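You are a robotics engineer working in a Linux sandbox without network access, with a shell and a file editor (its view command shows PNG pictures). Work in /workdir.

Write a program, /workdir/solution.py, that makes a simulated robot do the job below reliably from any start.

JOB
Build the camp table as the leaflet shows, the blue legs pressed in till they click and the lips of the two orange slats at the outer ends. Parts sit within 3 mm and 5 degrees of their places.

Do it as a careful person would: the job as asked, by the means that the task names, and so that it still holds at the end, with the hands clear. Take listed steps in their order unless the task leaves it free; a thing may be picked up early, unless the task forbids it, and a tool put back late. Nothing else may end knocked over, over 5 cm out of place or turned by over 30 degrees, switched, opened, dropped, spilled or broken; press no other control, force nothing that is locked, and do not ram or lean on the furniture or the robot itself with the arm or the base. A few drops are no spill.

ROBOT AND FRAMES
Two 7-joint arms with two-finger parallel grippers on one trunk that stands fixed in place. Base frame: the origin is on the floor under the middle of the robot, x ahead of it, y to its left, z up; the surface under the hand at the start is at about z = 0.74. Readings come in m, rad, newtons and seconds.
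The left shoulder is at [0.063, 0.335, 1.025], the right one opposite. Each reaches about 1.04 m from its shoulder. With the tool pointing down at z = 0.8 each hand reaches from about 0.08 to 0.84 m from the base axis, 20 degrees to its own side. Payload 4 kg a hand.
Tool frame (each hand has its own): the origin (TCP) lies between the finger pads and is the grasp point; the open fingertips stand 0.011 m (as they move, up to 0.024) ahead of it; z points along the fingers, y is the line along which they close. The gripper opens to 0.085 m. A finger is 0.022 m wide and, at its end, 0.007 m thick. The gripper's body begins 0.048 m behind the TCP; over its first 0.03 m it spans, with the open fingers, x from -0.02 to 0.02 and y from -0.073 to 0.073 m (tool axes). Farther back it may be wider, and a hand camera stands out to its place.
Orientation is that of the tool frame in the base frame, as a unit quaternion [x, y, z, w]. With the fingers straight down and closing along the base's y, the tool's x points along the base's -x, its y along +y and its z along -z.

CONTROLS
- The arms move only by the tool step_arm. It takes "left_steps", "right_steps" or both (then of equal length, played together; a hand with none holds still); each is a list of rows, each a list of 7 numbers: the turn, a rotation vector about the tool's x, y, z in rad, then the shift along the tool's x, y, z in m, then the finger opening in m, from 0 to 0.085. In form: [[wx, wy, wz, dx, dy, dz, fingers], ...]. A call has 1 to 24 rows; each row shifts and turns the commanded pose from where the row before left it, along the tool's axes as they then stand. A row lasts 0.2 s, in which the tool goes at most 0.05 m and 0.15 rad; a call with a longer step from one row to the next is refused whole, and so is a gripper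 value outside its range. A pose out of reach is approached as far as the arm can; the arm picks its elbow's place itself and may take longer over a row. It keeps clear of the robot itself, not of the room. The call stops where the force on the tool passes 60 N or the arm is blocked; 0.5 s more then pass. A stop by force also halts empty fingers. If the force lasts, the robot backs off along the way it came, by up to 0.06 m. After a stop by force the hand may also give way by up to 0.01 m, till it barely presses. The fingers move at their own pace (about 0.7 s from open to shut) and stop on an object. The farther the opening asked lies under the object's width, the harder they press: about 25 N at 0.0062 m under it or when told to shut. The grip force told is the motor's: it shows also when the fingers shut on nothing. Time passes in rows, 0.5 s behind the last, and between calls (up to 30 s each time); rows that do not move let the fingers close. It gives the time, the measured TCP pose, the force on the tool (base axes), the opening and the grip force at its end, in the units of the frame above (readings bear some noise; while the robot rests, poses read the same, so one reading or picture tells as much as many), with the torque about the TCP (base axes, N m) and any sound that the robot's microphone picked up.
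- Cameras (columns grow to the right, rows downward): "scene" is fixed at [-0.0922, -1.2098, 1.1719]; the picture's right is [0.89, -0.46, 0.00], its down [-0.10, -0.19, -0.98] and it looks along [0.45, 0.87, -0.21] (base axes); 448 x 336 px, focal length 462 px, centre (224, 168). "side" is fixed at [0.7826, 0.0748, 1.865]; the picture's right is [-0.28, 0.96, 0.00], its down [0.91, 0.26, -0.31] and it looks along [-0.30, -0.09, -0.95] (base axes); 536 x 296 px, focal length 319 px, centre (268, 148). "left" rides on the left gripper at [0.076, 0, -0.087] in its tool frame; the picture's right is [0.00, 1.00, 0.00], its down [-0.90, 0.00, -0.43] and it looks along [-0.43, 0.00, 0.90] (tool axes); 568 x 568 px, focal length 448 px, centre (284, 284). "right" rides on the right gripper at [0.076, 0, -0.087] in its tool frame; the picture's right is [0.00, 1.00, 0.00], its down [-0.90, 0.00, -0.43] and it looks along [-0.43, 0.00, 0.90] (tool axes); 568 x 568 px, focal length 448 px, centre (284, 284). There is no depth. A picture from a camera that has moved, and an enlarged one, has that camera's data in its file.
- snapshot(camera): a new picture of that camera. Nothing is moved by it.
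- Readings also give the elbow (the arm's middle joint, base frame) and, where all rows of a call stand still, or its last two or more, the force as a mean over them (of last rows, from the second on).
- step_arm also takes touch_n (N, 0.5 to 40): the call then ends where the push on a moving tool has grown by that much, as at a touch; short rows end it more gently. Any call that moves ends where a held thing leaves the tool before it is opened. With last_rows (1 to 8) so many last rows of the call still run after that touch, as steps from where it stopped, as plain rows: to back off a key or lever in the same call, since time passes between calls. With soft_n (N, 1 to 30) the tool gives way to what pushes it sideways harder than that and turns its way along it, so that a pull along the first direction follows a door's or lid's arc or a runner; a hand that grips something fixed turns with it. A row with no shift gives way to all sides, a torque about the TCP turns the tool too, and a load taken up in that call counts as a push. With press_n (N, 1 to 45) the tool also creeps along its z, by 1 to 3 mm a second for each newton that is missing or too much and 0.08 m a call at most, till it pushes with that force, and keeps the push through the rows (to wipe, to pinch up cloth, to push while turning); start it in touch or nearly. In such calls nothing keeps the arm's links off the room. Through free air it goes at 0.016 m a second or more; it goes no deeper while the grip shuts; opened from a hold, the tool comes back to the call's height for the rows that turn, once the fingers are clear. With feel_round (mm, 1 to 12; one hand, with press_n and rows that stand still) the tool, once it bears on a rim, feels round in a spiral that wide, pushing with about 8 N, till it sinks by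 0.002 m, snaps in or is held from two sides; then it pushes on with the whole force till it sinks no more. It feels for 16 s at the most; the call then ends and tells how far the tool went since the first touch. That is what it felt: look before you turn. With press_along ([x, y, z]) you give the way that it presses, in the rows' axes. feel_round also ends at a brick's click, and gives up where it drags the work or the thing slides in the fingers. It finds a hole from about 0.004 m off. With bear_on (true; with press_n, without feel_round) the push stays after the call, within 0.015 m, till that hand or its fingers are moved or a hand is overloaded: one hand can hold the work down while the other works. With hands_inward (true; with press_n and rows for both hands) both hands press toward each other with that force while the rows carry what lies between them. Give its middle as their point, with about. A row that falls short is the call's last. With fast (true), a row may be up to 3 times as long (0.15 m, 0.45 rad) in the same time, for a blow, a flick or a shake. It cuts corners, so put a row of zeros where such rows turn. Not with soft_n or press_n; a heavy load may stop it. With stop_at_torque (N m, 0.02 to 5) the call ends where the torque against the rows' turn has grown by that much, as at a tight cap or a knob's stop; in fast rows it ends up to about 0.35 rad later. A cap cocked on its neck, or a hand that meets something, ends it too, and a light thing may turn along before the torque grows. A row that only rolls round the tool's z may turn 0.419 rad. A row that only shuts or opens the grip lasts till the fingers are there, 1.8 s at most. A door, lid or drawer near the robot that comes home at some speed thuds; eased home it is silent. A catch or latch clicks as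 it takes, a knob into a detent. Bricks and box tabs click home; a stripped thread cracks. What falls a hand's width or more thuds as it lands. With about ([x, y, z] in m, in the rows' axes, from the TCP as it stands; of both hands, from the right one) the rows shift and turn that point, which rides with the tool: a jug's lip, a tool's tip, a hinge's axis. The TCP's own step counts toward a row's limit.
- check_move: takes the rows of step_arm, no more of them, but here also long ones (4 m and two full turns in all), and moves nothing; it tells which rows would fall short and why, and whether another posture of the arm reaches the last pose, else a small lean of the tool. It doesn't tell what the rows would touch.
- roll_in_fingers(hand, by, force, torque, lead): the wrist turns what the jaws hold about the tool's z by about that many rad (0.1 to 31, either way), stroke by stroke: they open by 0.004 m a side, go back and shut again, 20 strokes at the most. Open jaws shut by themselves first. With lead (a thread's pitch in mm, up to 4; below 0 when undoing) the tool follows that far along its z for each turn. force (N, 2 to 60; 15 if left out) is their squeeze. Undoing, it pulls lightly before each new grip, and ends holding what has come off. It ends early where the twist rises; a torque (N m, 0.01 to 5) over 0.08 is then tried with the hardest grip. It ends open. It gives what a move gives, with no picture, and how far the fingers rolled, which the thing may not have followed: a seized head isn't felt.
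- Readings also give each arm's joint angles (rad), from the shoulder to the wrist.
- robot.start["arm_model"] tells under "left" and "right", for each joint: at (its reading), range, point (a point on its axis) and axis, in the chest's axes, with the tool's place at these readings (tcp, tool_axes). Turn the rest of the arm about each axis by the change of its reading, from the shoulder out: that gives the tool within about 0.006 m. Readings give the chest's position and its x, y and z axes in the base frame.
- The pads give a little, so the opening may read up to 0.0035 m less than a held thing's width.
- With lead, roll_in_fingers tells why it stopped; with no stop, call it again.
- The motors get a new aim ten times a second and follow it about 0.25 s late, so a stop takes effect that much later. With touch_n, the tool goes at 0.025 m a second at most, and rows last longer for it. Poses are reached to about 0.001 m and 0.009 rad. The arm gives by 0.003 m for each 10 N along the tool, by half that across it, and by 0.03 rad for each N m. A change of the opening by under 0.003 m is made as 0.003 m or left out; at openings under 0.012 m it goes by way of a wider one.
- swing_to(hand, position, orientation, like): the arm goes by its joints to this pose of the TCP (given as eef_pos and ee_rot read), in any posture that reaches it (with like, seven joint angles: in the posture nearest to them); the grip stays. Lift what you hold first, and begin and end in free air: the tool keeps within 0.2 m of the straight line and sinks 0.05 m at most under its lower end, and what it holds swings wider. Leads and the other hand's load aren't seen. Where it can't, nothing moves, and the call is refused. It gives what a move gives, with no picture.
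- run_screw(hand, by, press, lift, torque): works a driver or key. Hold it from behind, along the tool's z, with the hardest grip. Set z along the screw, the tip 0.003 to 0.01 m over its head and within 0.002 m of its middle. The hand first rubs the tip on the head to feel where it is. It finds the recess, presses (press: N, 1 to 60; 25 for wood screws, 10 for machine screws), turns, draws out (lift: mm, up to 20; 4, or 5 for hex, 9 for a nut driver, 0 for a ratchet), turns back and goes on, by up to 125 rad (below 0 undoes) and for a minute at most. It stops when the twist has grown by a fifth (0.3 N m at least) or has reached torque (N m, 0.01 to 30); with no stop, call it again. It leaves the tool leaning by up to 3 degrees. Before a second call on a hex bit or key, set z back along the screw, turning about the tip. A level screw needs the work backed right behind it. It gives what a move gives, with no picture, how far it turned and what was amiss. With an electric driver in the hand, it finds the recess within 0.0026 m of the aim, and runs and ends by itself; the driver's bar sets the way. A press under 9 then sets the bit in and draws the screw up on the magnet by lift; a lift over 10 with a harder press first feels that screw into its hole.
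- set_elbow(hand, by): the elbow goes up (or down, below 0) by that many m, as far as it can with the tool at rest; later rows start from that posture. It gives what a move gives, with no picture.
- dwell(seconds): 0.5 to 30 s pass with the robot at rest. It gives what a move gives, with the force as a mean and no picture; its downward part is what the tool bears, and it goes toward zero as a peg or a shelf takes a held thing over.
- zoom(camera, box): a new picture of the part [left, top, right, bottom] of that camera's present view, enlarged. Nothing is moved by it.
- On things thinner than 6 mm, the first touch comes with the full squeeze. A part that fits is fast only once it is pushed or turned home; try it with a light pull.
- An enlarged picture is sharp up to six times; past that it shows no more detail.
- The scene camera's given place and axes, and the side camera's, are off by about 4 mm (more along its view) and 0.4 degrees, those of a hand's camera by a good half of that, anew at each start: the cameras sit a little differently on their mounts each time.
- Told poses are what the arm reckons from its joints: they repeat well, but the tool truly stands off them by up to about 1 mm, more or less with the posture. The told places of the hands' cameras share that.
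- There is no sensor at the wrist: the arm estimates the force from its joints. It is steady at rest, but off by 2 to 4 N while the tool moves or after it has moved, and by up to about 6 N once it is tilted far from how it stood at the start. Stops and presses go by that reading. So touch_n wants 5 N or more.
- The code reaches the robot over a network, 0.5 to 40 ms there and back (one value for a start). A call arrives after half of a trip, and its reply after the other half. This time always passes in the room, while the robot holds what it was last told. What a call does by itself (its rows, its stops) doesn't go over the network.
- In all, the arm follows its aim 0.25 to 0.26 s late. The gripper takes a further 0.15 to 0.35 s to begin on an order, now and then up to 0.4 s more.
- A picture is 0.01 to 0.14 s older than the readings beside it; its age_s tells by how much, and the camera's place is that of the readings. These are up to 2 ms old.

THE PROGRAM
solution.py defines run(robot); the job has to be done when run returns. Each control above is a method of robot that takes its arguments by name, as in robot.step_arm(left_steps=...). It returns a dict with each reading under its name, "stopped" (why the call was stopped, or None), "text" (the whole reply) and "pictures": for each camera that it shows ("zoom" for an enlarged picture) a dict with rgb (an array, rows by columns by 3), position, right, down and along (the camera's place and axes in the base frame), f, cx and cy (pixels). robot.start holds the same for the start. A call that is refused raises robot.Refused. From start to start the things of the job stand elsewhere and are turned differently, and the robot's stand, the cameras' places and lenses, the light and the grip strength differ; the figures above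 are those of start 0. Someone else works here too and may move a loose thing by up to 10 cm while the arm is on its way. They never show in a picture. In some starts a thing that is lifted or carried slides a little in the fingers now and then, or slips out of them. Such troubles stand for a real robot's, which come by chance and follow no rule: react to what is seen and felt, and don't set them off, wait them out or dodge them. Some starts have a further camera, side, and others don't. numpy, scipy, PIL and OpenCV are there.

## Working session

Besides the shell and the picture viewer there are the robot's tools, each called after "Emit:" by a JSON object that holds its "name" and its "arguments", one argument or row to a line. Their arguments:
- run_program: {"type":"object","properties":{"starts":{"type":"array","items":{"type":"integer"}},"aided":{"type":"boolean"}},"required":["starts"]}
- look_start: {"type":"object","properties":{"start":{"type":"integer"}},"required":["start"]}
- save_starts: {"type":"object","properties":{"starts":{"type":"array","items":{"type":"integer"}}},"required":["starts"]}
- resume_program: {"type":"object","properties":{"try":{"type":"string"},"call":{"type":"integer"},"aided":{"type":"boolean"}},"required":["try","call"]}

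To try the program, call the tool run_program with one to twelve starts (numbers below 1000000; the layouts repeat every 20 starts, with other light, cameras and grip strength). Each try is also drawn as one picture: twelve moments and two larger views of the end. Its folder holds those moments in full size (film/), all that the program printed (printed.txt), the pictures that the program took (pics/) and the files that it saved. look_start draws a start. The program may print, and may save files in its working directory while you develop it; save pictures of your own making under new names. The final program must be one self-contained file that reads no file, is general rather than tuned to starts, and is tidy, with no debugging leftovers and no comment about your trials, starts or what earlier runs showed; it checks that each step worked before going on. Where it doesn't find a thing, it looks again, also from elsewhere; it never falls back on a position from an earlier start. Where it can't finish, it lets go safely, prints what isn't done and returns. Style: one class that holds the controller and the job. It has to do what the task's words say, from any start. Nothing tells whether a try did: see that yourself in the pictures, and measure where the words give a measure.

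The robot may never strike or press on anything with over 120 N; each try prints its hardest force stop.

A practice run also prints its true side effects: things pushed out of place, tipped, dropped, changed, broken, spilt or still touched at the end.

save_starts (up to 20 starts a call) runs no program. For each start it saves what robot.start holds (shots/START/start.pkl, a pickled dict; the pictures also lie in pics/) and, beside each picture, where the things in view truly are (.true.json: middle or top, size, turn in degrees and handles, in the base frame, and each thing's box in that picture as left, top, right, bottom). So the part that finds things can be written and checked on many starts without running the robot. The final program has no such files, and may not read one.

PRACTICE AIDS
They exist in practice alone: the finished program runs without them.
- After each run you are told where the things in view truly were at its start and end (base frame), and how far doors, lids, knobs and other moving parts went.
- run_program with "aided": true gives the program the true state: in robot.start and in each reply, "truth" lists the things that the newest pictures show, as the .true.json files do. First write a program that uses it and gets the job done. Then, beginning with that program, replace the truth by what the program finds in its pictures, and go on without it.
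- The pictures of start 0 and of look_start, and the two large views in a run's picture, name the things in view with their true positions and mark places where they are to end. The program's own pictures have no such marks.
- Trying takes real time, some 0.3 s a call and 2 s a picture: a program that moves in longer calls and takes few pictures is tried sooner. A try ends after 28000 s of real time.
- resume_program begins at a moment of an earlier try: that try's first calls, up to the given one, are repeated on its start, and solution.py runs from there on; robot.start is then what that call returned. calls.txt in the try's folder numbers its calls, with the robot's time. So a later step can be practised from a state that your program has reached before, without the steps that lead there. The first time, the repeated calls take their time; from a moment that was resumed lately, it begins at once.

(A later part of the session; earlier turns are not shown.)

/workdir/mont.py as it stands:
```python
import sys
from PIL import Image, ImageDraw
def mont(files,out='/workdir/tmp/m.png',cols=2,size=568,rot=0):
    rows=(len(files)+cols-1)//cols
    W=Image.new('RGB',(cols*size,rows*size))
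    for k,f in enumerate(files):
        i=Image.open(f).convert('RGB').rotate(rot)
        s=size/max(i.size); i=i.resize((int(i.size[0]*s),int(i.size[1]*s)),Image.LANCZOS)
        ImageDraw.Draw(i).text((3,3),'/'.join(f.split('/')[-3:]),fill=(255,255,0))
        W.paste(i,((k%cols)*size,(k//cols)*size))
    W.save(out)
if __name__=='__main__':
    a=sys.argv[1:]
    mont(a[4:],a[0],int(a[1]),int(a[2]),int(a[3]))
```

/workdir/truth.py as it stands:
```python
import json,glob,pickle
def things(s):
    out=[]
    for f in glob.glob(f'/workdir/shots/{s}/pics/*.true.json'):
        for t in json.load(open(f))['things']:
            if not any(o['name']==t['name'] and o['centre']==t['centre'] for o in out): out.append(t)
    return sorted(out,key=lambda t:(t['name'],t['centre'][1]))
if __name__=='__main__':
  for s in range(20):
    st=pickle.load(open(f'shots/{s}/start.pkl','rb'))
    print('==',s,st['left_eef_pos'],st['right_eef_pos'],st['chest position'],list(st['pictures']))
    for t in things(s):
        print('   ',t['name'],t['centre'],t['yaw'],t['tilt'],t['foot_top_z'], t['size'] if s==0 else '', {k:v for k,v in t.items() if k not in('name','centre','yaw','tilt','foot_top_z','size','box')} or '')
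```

Emit:
{"name": "run_program", "arguments": {
  "starts": [0]
}}

```text
start 0: the program ran to its end; ended at 58 s after 55 calls; force stops 0; side effects: none; picture: runs/004_start0/film.png
truly, at the start (base frame, m): table spine middle [0.408, 0.043, 0.767], turned -36.0 degrees; black table skid middle [0.699, 0.263, 0.76], turned -78.0 degrees; pegged table rail middle [0.561, -0.023, 0.77], turned -94.0 degrees; black table skid middle [0.641, -0.294, 0.764], turned 48.0 degrees; pegged table rail middle [0.618, -0.018, 0.77], turned -88.0 degrees; bamboo slat middle [0.418, 0.395, 0.769], turned -90.0 degrees; bamboo slat middle [0.418, 0.327, 0.769], turned -90.0 degrees; bamboo slat middle [0.418, 0.259, 0.769], turned -90.0 degrees; bamboo slat middle [0.418, -0.191, 0.769], turned -90.0 degrees; bamboo slat middle [0.418, -0.259, 0.769], turned -90.0 degrees; orange edge slat middle [0.418, 0.191, 0.773], turned -90.0 degrees; orange edge slat middle [0.418, -0.327, 0.773], turned -90.0 degrees; blue table leg middle [0.333, -0.4, 0.813], turned -90.0 degrees; blue table leg middle [0.388, -0.4, 0.813], turned -90.0 degrees; blue table leg middle [0.443, -0.4, 0.813], turned -90.0 degrees; blue table leg middle [0.498, -0.4, 0.813], turned -90.0 degrees
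truly, at the end (base frame, m): table spine middle [0.408, 0.043, 0.767], turned -36.0 degrees; black table skid middle [0.699, 0.263, 0.76], turned -78.0 degrees; pegged table rail middle [0.561, -0.023, 0.77], turned -94.0 degrees; black table skid middle [0.641, -0.294, 0.764], turned 48.0 degrees; pegged table rail middle [0.618, -0.018, 0.77], turned -88.0 degrees; bamboo slat middle [0.418, 0.395, 0.769], turned -90.0 degrees; bamboo slat middle [0.418, 0.327, 0.769], turned -90.0 degrees; bamboo slat middle [0.418, 0.259, 0.769], turned -90.0 degrees; bamboo slat middle [0.418, -0.191, 0.769], turned -90.0 degrees; bamboo slat middle [0.418, -0.259, 0.769], turned -90.0 degrees; orange edge slat middle [0.418, 0.191, 0.773], turned -90.0 degrees; orange edge slat middle [0.418, -0.327, 0.773], turned -90.0 degrees; blue table leg middle [0.333, -0.4, 0.813], turned -90.0 degrees; blue table leg middle [0.388, -0.4, 0.813], turned -90.0 degrees; blue table leg middle [0.443, -0.4, 0.813], turned -90.0 degrees; blue table leg middle [0.498, -0.4, 0.813], turned -90.0 degrees
1
[0, 0, 0.003, 0, 0, 0, 0.085] 1 d [0. 0. 0.] [0. 0. 0.] [-0.6, -0.1, -0.8] 18.5 0.0851
[0, 0, 0.003, 0, 0, 0, 0.085] 1 d [0. 0. 0.] [0. 0. 0.] [-0.5, -0.1, -0.9] 19.2 0.0851
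[0, 0, 0.003, 0, 0, 0, 0.085] 1 d [-0.  -0.1  0. ] [-0.     0.     0.008] [-0.8, -0.5, -0.7] 20.0 0.0851
[0, 0, 0.003, 0, 0, 0, 0.085] 1 d [ 0.   0.1 -0.1] [0. 0. 0.] [-0.9, -0.5, -0.7] 20.7 0.0851
[0, 0, 0, 0, 0, 0.01, 0.085] 1 d [ 0.2  0.  11.1] [0. 0. 0.] [-0.3, -0.9, 0.0] 21.5 0.0851
[0, 0, 0, 0, 0, 0.01, 0.085] 1 d [ 0.1 -0.1 10.3] [ 0.002 -0.     0.   ] [-0.3, 0.3, -0.9] 22.2 0.0851
[0, 0, 0, 0, 0, 0.01, 0.085] 1 d [0.1 0.1 8.6] [-0.002  0.    -0.   ] [-0.2, -0.8, -0.7] 22.9 0.0851
[0, 0, 0, 0, 0, 0.01, 0.085] 1 d [-0.3  0.1 10.6] [0. 0. 0.] [0.1, -0.6, -1.4] 23.7 0.0851
[0, 0, 0, 0, 0, -0.01, 0.085] 1 d [-0.1 -0.3 -9.6] [ 0.     0.002 -0.   ] [-0.2, -0.4, -3.1] 24.4 0.0851
[0, 0, 0, 0, 0, -0.01, 0.085] 1 d [ -0.1  -0.1 -10.7] [-0.    -0.002  0.   ] [0.1, -0.2, -1.4] 25.2 0.0851
[0, 0, 0, 0, 0, -0.01, 0.085] 1 d [ 0.3  0.2 -9.9] [0. 0. 0.] [-0.5, -1.1, -2.5] 25.9 0.0851
[0, 0, 0, 0, 0, -0.01, 0.085] 1 d [-0.  -0.1 -9.8] [0. 0. 0.] [0.6, -0.3, -1.1] 26.6 0.0851
[0, 0, 0, 0, 0, 0.002, 0.085] 10 d [ 0.1  0.6 20.2] [0. 0. 0.] [-1.5, 0.2, 0.0] 29.2 0.0851
[0, 0, 0, 0, 0, 0.002, 0.085] 10 d [ 0.2 -0.1 20. ] [0. 0. 0.] [-0.1, -0.5, -0.6] 31.7 0.0851
[0, 0, 0, 0, 0, -0.002, 0.085] 10 d [ -0.6   0.1 -20.5] [0. 0. 0.] [-0.4, -0.8, -0.9] 34.3 0.0851
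[0, 0, 0, 0, 0, -0.002, 0.085] 10 d [  0.6   0.3 -20. ] [0. 0. 0.] [0.2, -0.3, -0.9] 36.8 0.0851
left go [0.45 0.15 1.05] err [ 0.1 -0.3 -0.2] [ 0.     0.008 -0.008] None [0.777, 0.312, 0.483, 1.501, -0.148, 1.372, -0.272] [] 0.65
right go [ 0.45 -0.17  1.1 ] err [ 0.4 -0.2  0.4] [-0.0009 -0.0035  0.0028] None [0.038, 0.387, 0.457, 1.834, -1.121, 1.686, -0.806] [] 1.0
left go [0.45 0.15 1.05] err [-0.2  0.4 -0.3] [ 0.0028 -0.0028 -0.0085] None [0.552, 0.291, 0.164, 1.501, -0.044, 1.351, 1.194] [] 0.81
[0, 0, 0, 0, 0, 0, 0.085] 3 d [0.2 0.1 0.2] [-0.001 -0.001 -0.003] [0.3, 0.8, -0.4] 45.7 0.0851
[0, 0, 0, 0, 0, 0, 0.055] 3 d [0. 0. 0.] [0. 0. 0.] [0.3, 0.8, -0.4] 47.5 0.0551
[0, 0, 0, 0, 0, 0, 0.038] 3 d [0. 0. 0.] [0. 0. 0.] [0.3, 0.8, -0.4] 49.4 0.0384
[0, 0, 0, 0, 0, 0, 0.018] 3 d [0. 0. 0.] [0. 0. 0.] [0.3, 0.8, -0.4] 51.0 0.0182
[0, 0, 0, 0, 0, 0, 0.0] 3 d [0. 0. 0.] [0. 0. 0.] [0.2, 0.8, -0.4] 52.6 0.0
left go [0.45 0.15 1.05] err [-2.4 -0.2 -0.9] [-0.0071 -0.0014  0.1657] None [-0.216, 1.138, -2.068, 1.482, 1.127, 2.053, 3.058] [] 2.32
```

```bash
cd /workdir; cat runs/004_start0/printed.txt;  P=runs/004_start0/pics; python3 mont.py tmp/a.png 4 450 0 $(ls $P/*right.png | tail -n +2) $(ls $P/*left.png | tail -n +2)
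```

```text
left go [0.45 0.25 1.05] err [ 0.7 -0.5 -0.3] [-0.    -0.006  0.002] None [0.628, 0.232, 0.545, 1.609, -0.122, 1.328, -0.068] [] 1.49
[0, 0, 0, 0, 0, 0, 0.085] 1 d [0.2 0.  0.1] [0.002 0.    0.004] [0.2, -0.3, -0.6] 5.9 0.0851
[0, 0, 0, 0, 0, 0, 0.085] 1 d [-0.   0.   0.1] [0. 0. 0.] [0.2, -0.4, -0.7] 6.7 0.0851
[0, 0, 0, 0, 0, 0, 0.085] 1 d [ 0.  -0.  -0.1] [0. 0. 0.] [0.2, -0.4, -0.6] 7.4 0.0851
[0, 0, 0, 0.0003, 0, 0, 0.085] 1 d [0. 0. 0.] [0. 0. 0.] [0.2, -0.4, -0.6] 8.1 0.0851
[0, 0, 0, 0.0003, 0, 0, 0.085] 1 d [ 0.5 -1.   0. ] [0. 0. 0.] [-0.5, -0.4, -1.4] 8.9 0.0851
[0, 0, 0, 0.0003, 0, 0, 0.085] 1 d [-0.   0.1  0.1] [0. 0. 0.] [-0.5, -0.4, -1.4] 9.6 0.0851
[0, 0, 0, 0.0003, 0, 0, 0.085] 1 d [ 0.  -0.  -0.1] [0. 0. 0.] [-0.6, -0.4, -1.5] 10.3 0.0851
[0, 0, 0, 0.0003, 0, 0, 0.085] 1 d [ 0.7  0.5 -0.1] [0. 0. 0.] [-0.9, -0.5, -2.3] 11.1 0.0851
[0, 0, 0, 0, 0.0003, 0, 0.085] 1 d [0. 0. 0.] [0. 0. 0.] [-1.0, -0.4, -2.2] 11.8 0.0851
[0, 0, 0, 0, 0.0003, 0, 0.085] 1 d [0. 0. 0.] [0. 0. 0.] [-1.0, -0.4, -2.2] 12.6 0.0851
[0, 0, 0, 0, 0.0003, 0, 0.085] 1 d [-0.2  0.5  0.1] [ 0.    -0.    -0.002] [-0.7, -0.2, -1.8] 13.3 0.0851
[0, 0, 0, 0, 0.0003, 0, 0.085] 1 d [-0.1  0.5 -0.2] [-0.     0.     0.002] [-0.8, -0.2, -1.5] 14.1 0.0851
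[0, 0, 0, 0, 0.0003, 0, 0.085] 1 d [-0.   0.   0.1] [0. 0. 0.] [-0.8, -0.2, -1.5] 14.8 0.0851
[0, 0, 0, 0, 0, 0.0005, 0.085] 1 d [-0.   0.1  1. ] [0. 0. 0.] [-0.8, -0.4, -1.4] 15.5 0.0851
[0, 0, 0, 0, 0, 0.0005, 0.085] 1 d [-0.1 -0.1 -0. ] [0. 0. 0.] [-0.7, -0.4, -1.4] 16.3 0.0851
[0, 0, 0, 0, 0, 0.0005, 0.085] 1 d [-0.  -0.1  0.8] [0. 0. 0.] [-0.5, -0.1, -0.9] 17.0 0.0851
[0, 0, 0, 0, 0, 0.0005, 0.085] 1 d [-0.1  0.  -0. ] [0. 0. 0.] [-0.5, -0.1, -0.8] 17.8 0.0851
[0, 0, 0.003, 0, 0, 0, 0.085] 1 d [0. 0. 0.] [0. 0. 0.] [-0.6, -0.1, -0.8] 18.5 0.0851
[0, 0, 0.003, 0, 0, 0, 0.085] 1 d [0. 0. 0.] [0. 0. 0.] [-0.5, -0.1, -0.9] 19.2 0.0851
[0, 0, 0.003, 0, 0, 0, 0.085] 1 d [-0.  -0.1  0. ] [-0.     0.     0.008] [-0.8, -0.5, -0.7] 20.0 0.0851
[0, 0, 0.003, 0, 0, 0, 0.085] 1 d [ 0.   0.1 -0.1] [0. 0. 0.] [-0.9, -0.5, -0.7] 20.7 0.0851
[0, 0, 0, 0, 0, 0.01, 0.085] 1 d [ 0.2  0.  11.1] [0. 0. 0.] [-0.3, -0.9, 0.0] 21.5 0.0851
[0, 0, 0, 0, 0, 0.01, 0.085] 1 d [ 0.1 -0.1 10.3] [ 0.002 -0.     0.   ] [-0.3, 0.3, -0.9] 22.2 0.0851
[0, 0, 0, 0, 0, 0.01, 0.085] 1 d [0.1 0.1 8.6] [-0.002  0.    -0.   ] [-0.2, -0.8, -0.7] 22.9 0.0851
[0, 0, 0, 0, 0, 0.01, 0.085] 1 d [-0.3  0.1 10.6] [0. 0. 0.] [0.1, -0.6, -1.4] 23.7 0.0851
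[0, 0, 0, 0, 0, -0.01, 0.085] 1 d [-0.1 -0.3 -9.6] [ 0.     0.002 -0.   ] [-0.2, -0.4, -3.1] 24.4 0.0851
[0, 0, 0, 0, 0, -0.01, 0.085] 1 d [ -0.1  -0.1 -10.7] [-0.    -0.002  0.   ] [0.1, -0.2, -1.4] 25.2 0.0851
[0, 0, 0, 0, 0, -0.01, 0.085] 1 d [ 0.3  0.2 -9.9] [0. 0. 0.] [-0.5, -1.1, -2.5] 25.9 0.0851
[0, 0, 0, 0, 0, -0.01, 0.085] 1 d [-0.  -0.1 -9.8] [0. 0. 0.] [0.6, -0.3, -1.1] 26.6 0.0851
[0, 0, 0, 0, 0, 0.002, 0.085] 10 d [ 0.1  0.6 20.2] [0. 0. 0.] [-1.5, 0.2, 0.0] 29.2 0.0851
[0, 0, 0, 0, 0, 0.002, 0.085] 10 d [ 0.2 -0.1 20. ] [0. 0. 0.] [-0.1, -0.5, -0.6] 31.7 0.0851
[0, 0, 0, 0, 0, -0.002, 0.085] 10 d [ -0.6   0.1 -20.5] [0. 0. 0.] [-0.4, -0.8, -0.9] 34.3 0.0851
[0, 0, 0, 0, 0, -0.002, 0.085] 10 d [  0.6   0.3 -20. ] [0. 0. 0.] [0.2, -0.3, -0.9] 36.8 0.0851
left go [0.45 0.15 1.05] err [ 0.1 -0.3 -0.2] [ 0.     0.008 -0.008] None [0.777, 0.312, 0.483, 1.501, -0.148, 1.372, -0.272] [] 0.65
right go [ 0.45 -0.17  1.1 ] err [ 0.4 -0.2  0.4] [-0.0009 -0.0035  0.0028] None [0.038, 0.387, 0.457, 1.834, -1.121, 1.686, -0.806] [] 1.0
left go [0.45 0.15 1.05] err [-0.2  0.4 -0.3] [ 0.0028 -0.0028 -0.0085] None [0.552, 0.291, 0.164, 1.501, -0.044, 1.351, 1.194] [] 0.81
[0, 0, 0, 0, 0, 0, 0.085] 3 d [0.2 0.1 0.2] [-0.001 -0.001 -0.003] [0.3, 0.8, -0.4] 45.7 0.0851
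[0, 0, 0, 0, 0, 0, 0.055] 3 d [0. 0. 0.] [0. 0. 0.] [0.3, 0.8, -0.4] 47.5 0.0551
[0, 0, 0, 0, 0, 0, 0.038] 3 d [0. 0. 0.] [0. 0. 0.] [0.3, 0.8, -0.4] 49.4 0.0384
[0, 0, 0, 0, 0, 0, 0.018] 3 d [0. 0. 0.] [0. 0. 0.] [0.3, 0.8, -0.4] 51.0 0.0182
[0, 0, 0, 0, 0, 0, 0.0] 3 d [0. 0. 0.] [0. 0. 0.] [0.2, 0.8, -0.4] 52.6 0.0
left go [0.45 0.15 1.05] err [-2.4 -0.2 -0.9] [-0.0071 -0.0014  0.1657] None [-0.216, 1.138, -2.068, 1.482, 1.127, 2.053, 3.058] [] 2.32
```

View /workdir/tmp/a.png

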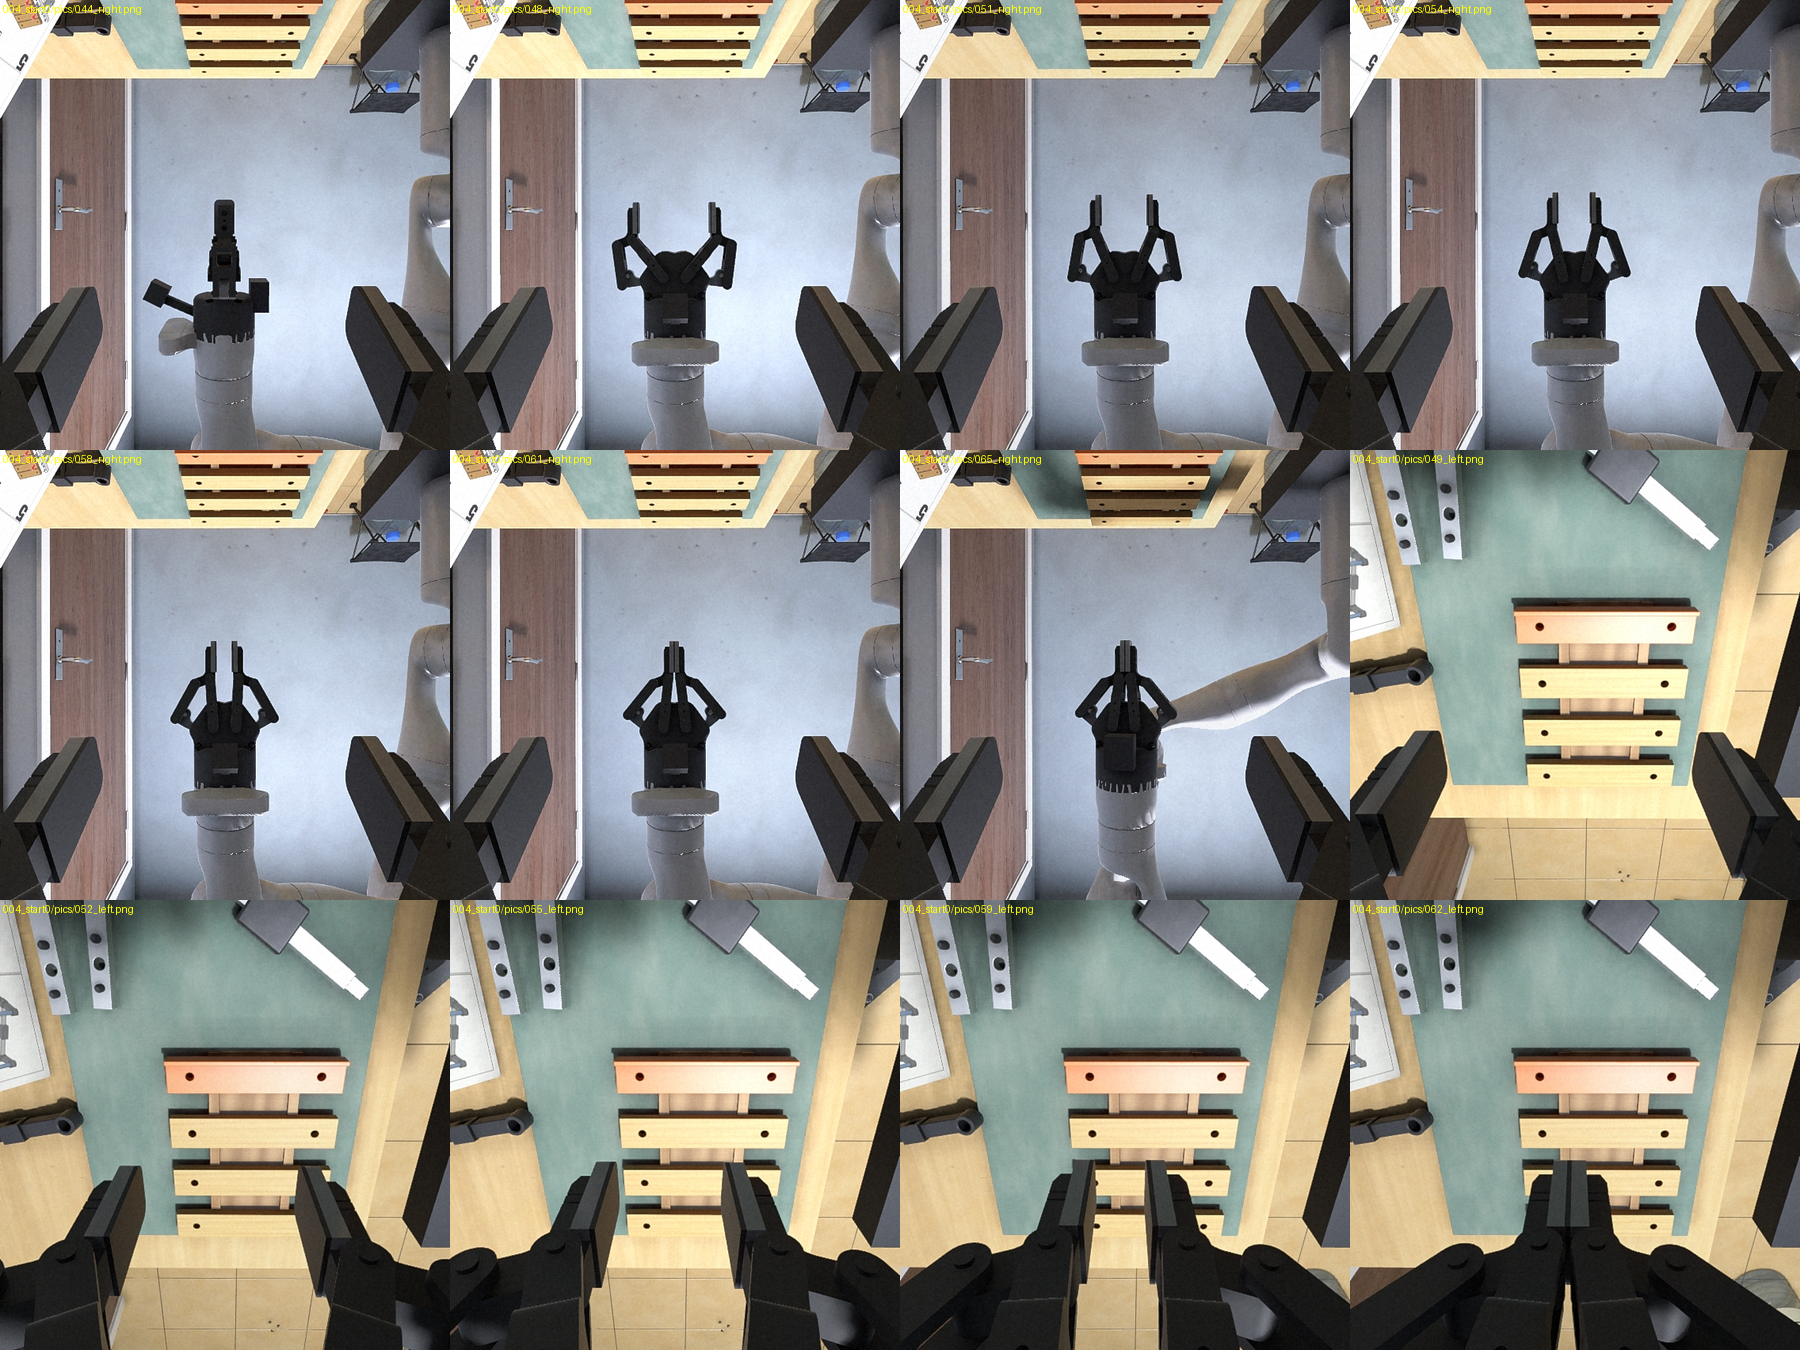

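```bash
cd /workdir; cat > dev.py <<'E'
import json, numpy as np, cv2
from PIL import Image
from scipy.spatial.transform import Rotation as Rot
def load(f):
    p=json.load(open(f[:-4]+'.json')); p={k:(np.array(v) if isinstance(v,list) else v) for k,v in p.items()}
    p['rgb']=np.array(Image.open(f).convert('RGB')); return p
def rect(p,o,ex,ey,xr,yr,res,grid=0.01):
    xs=np.arange(xr[0],xr[1],res); ys=np.arange(yr[0],yr[1],res)
    P=np.array(o)+xs[None,:,None]*np.array(ex)+ys[:,None,None]*np.array(ey)-p['position']
    z=P@p['along']; u=P@p['right']/z*p['f']+p['cx']-.5; v=P@p['down']/z*p['f']+p['cy']-.5
    im=cv2.remap(p['rgb'],u.astype('f'),v.astype('f'),cv2.INTER_CUBIC)
    im=(255*(im/255.)**0.7).astype('uint8'); g=im.copy()
    for k in range(int(np.ceil(xr[0]/grid)),int(xr[1]/grid)+1):
        x=int(round((k*grid-xr[0])/res)); cv2.line(g,(x,0),(x,len(ys)),(255,0,0) if k%5==0 else (255,255,0))
        if k%2==0: cv2.putText(im,f'{k*grid*1000:.0f}',(x+1,10),0,.33,(255,0,0)); cv2.putText(g,f'{k*grid*1000:.0f}',(x+1,10),0,.33,(255,0,0))
    for k in range(int(np.ceil(yr[0]/grid)),int(yr[1]/grid)+1):
        y=int(round((k*grid-yr[0])/res)); cv2.line(g,(0,y),(len(xs),y),(255,0,0) if k%5==0 else (255,255,0))
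        if k%2==0: cv2.putText(im,f'{k*grid*1000:.0f}',(1,y-1),0,.33,(255,0,0)); cv2.putText(g,f'{k*grid*1000:.0f}',(1,y-1),0,.33,(255,0,0))
    return cv2.addWeighted(im,.65,g,.35,0)
def save(ims,f='/workdir/tmp/a.png',cols=None):
    cols=cols or len(ims); h=max(i.shape[0] for i in ims); w=max(i.shape[1] for i in ims)
    W=np.zeros((h*((len(ims)+cols-1)//cols),w*cols,3),'uint8')
    for k,i in enumerate(ims): W[k//cols*h:k//cols*h+i.shape[0],k%cols*w:k%cols*w+i.shape[1]]=i
    Image.fromarray(W).save(f)
E
python3 - <<'E'
from dev import *
P='runs/004_start0/pics/'
ims=[rect(load(P+f+'_right.png'),[0.45,0.15,1.05],[1,0,0],[0,0,-1],(-0.1,0.11),(-0.2,0.04),0.0004) for f in ('044','048','054','058')]
save(ims,cols=4)
E
```

```text
(no output)
```

View /workdir/tmp/a.png

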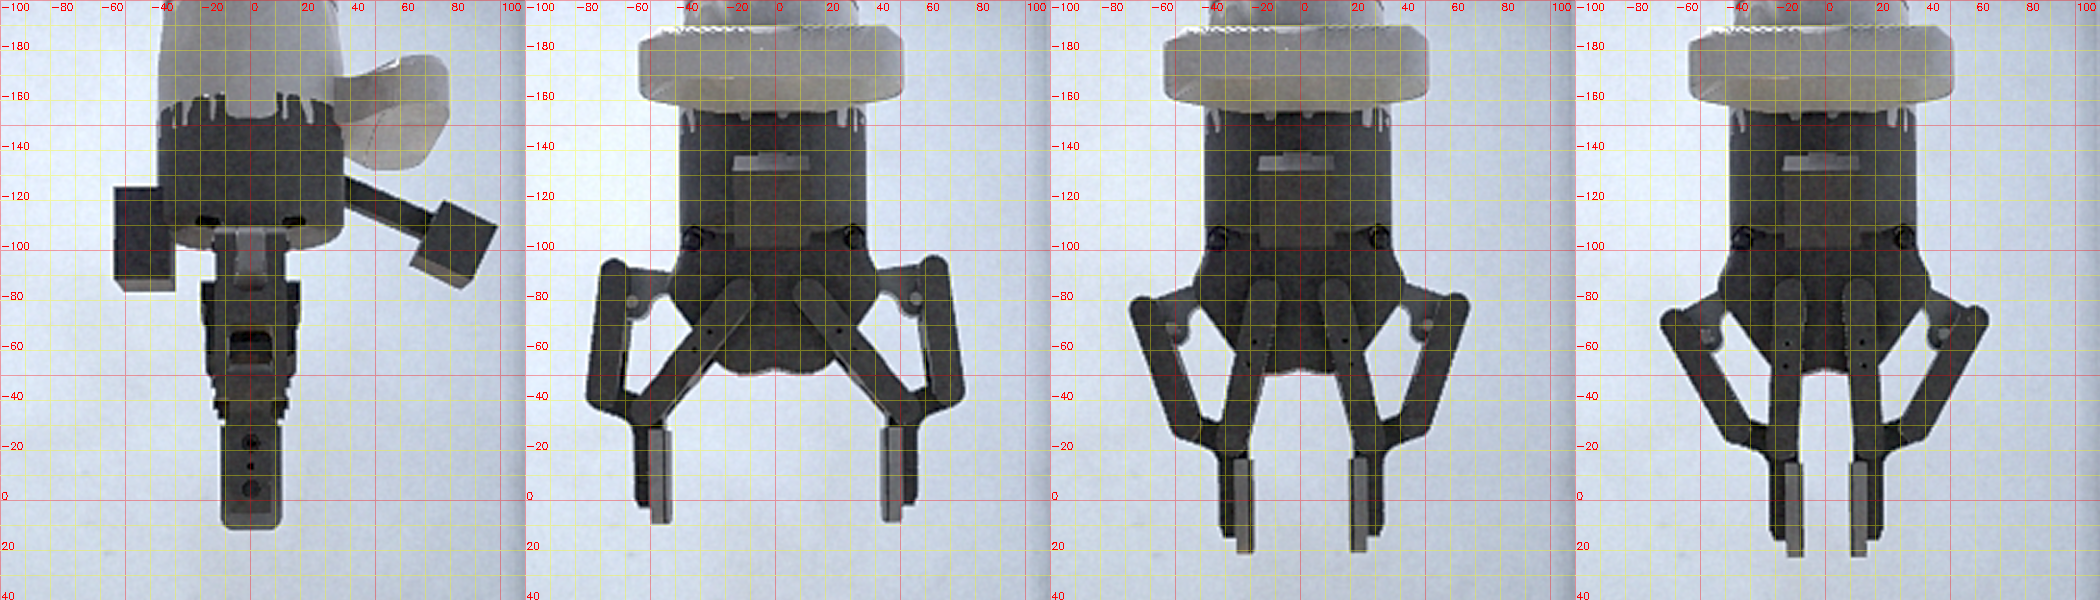

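```bash
cd /workdir; python3 - <<'E'
from dev import *
P='runs/003_start0/pics/'
def tri(f,px):
    p=load(P+f+'_zoom.png'); d=p['along']+p['right']*(px[0]+.5-p['cx'])/p['f']+p['down']*(px[1]+.5-p['cy'])/p['f']
    return p['position'],d
def at(f,px,z):
    o,d=tri(f,px); return o+d*(z-o[2])/d[2]
D=lambda f,a,b,z:round(1000*np.linalg.norm(at(f,a,z)-at(f,b,z)),2)
print('tenon w',D('004',(200,219),(200,378),0.773),'tip',D('004',(130,247),(130,351),0.771),'bar',D('004',(500,177),(500,415),0.7755))
print('tenon len',np.round(1000*(at('004',(130,300),.771)-at('004',(412,300),.774)),2),D('004',(130,300),(168,300),.773))
print('rail w',D('015',(100,219),(94,332),.773),'hole',D('015',(259,293),(327,293),.773),D('015',(261,293),(325,293),.773),'peg',D('015',(132,283),(186,283),.781),'pegs',D('015',(159,283),(426,303),.781))
print('slat hole',D('023',(222,290),(309,290),.775),'lip',D('023',(200,103),(200,157),.784),'w',D('023',(200,157),(200,471),.775), 'end',D('023',(28,290),(265,290),.775))
print('holes',D('021',(89,283),(484,286),.775))
a=np.radians(-78); u=np.array([-np.sin(a),np.cos(a),0]); v=np.array([np.cos(a),np.sin(a),0]); t=np.radians(6)
ut=u*np.cos(t)-np.array([0,0,np.sin(t)]); n=np.cross(v,ut)
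ims=[rect(load(P+'029_zoom.png'),np.array([0.699,0.263,0.76])+n*0.012,ut,v,(-0.09,0.09),(-0.02,0.02),0.0001,0.005)]
save(ims,'tmp/a.png')
ims=[rect(load(P+'038_zoom.png'),[0.443,-0.4,0.765],[-1,0,0],[0,0,-1],(-0.02,0.02),(-0.105,0.01),0.00015,0.005),rect(load(P+'040_zoom.png'),[0.443,-0.4,0.765],[-1,0,0],[0,0,-1],(-0.012,0.012),(-0.105,-0.06),0.00006,0.001)]
a=np.radians(48); u=np.array([-np.sin(a),np.cos(a),0]); v=np.array([np.cos(a),np.sin(a),0]); t=np.radians(11)
ut=u*np.cos(t)+np.array([0,0,np.sin(t)]); n=np.cross(v,ut)
ims.append(rect(load(P+'046_zoom.png'),np.array([0.641,-0.294,0.764])-v*0.011,ut,-n,(-0.02,0.02),(-0.02,0.02),0.00006,0.001))
save(ims,'tmp/b.png')
E
```

```text
tenon w 12.03 tip 7.95 bar 17.78
tenon len [ 17.27 -12.67  -3.  ] 2.88
rail w 18.15 hole 10.91 10.26 peg 8.32 pegs 41.25
slat hole 9.16 lip 5.43 w 33.06 end 24.94
holes 139.73
```

View /workdir/tmp/a.png

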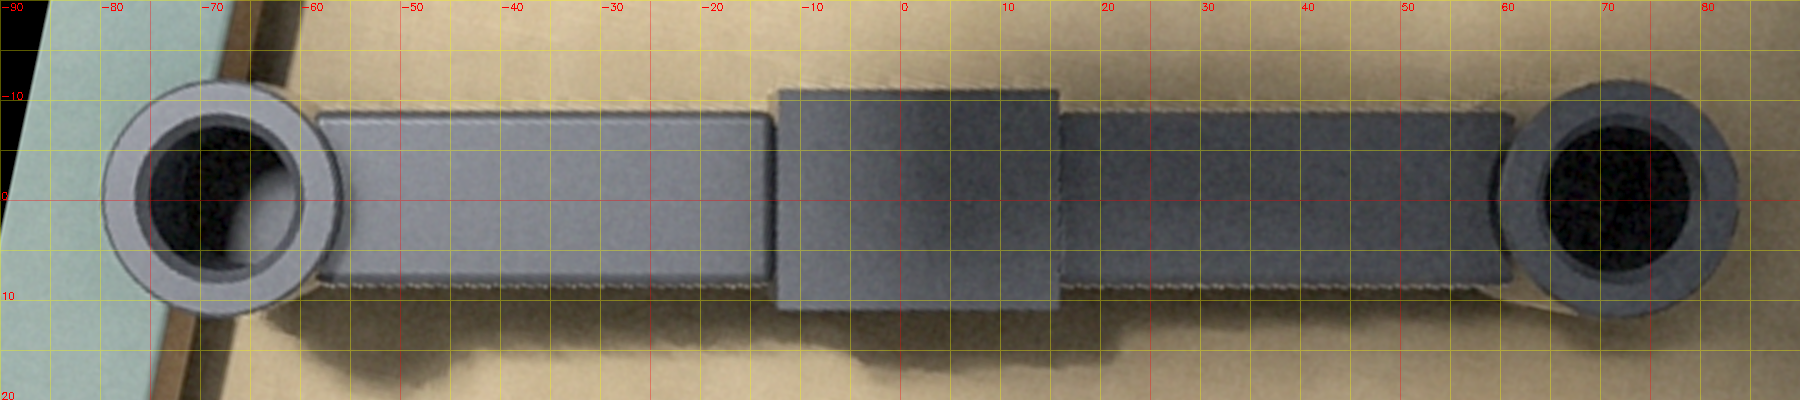

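View /workdir/tmp/b.png

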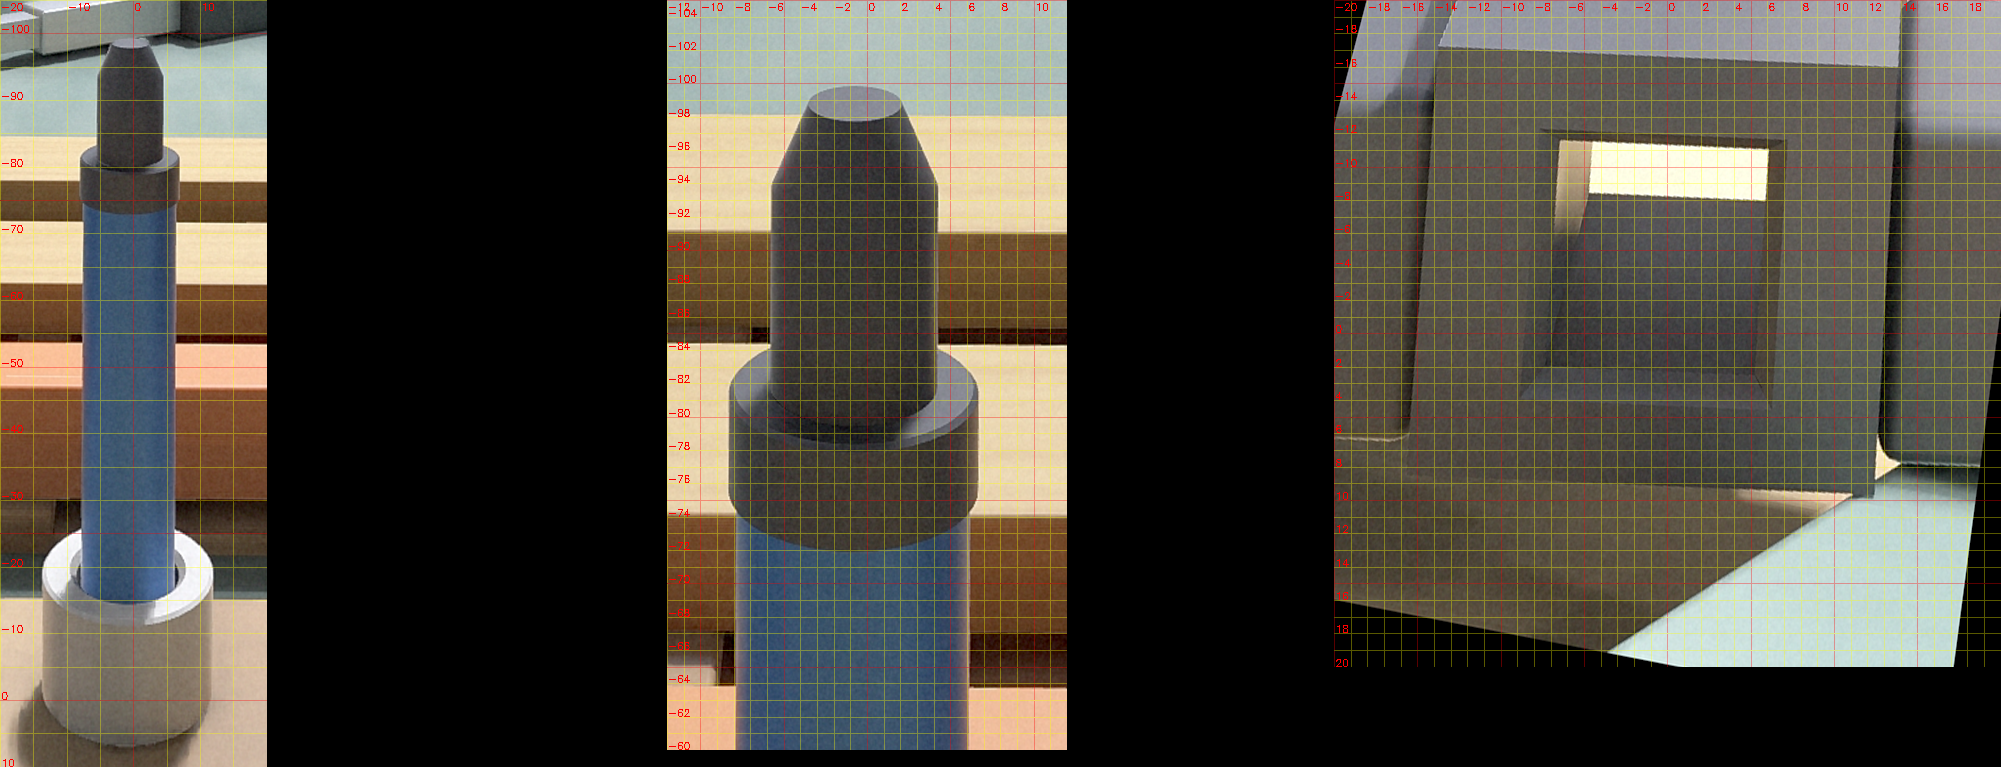

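```bash
cd /workdir
cat > solution.py <<'E'
import numpy as np, pickle, time
from scipy.spatial.transform import Rotation as Rot
def down(yaw, pitch=0.0):
    return Rot.from_euler('z',yaw,degrees=True).as_matrix()@Rot.from_euler('y',pitch,degrees=True).as_matrix()@np.diag([-1.,1,-1])
class C:
    def __init__(s,r):
        s.r=r; s.last=r.start
        s.aim={h:(np.array(r.start[h+'_eef_pos']),0.,0.) for h in('left','right')}
    def go(s,**t):
        n=1
        for h,(p,y,pi) in t.items():
            p0,y0,pi0=s.aim[h]
            n=int(max(n,np.ceil(np.linalg.norm(np.array(p)-p0)/.045),np.ceil(np.radians(np.hypot(y-y0,pi-pi0))/.14)))
        rows={}
        for h,(p,y,pi) in t.items():
            p0,y0,pi0=s.aim[h]; p=np.array(p); rows[h]=[]
            for i in range(n):
                a=down(y0+(y-y0)*i/n,pi0+(pi-pi0)*i/n); b=down(y0+(y-y0)*(i+1)/n,pi0+(pi-pi0)*(i+1)/n)
                rows[h].append([*map(float,Rot.from_matrix(a.T@b).as_rotvec()),*map(float,a.T@(p-p0)/n),.085])
            s.aim[h]=(p,y,pi)
        for i in range(0,n,24):
            s.last=s.r.step_arm(**{h+'_steps':r[i:i+24] for h,r in rows.items()})
        for h,(p,y,pi) in t.items(): print(h,np.round(1000*(s.last[h+'_eef_pos']-np.array(p)),1),s.last[h+'_joint angles'],s.last['stopped'])
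def run(robot):
    c=C(robot)
    def both():
        robot.snapshot(camera='left'); robot.snapshot(camera='right')
    c.go(left=([0.42,0.33,1.10],180,25),right=([0.42,-0.27,1.10],180,25)); both()
    c.go(left=([0.65,0.33,1.10],180,25),right=([0.65,-0.27,1.10],180,25)); both()
    c.go(left=([0.65,0.03,1.10],180,25),right=([0.45,-0.45,1.10],180,25)); robot.snapshot(camera='left')
    c.go(left=([0.42,0.03,1.10],180,25)); robot.snapshot(camera='left')
E
```

```text
(no output)
```

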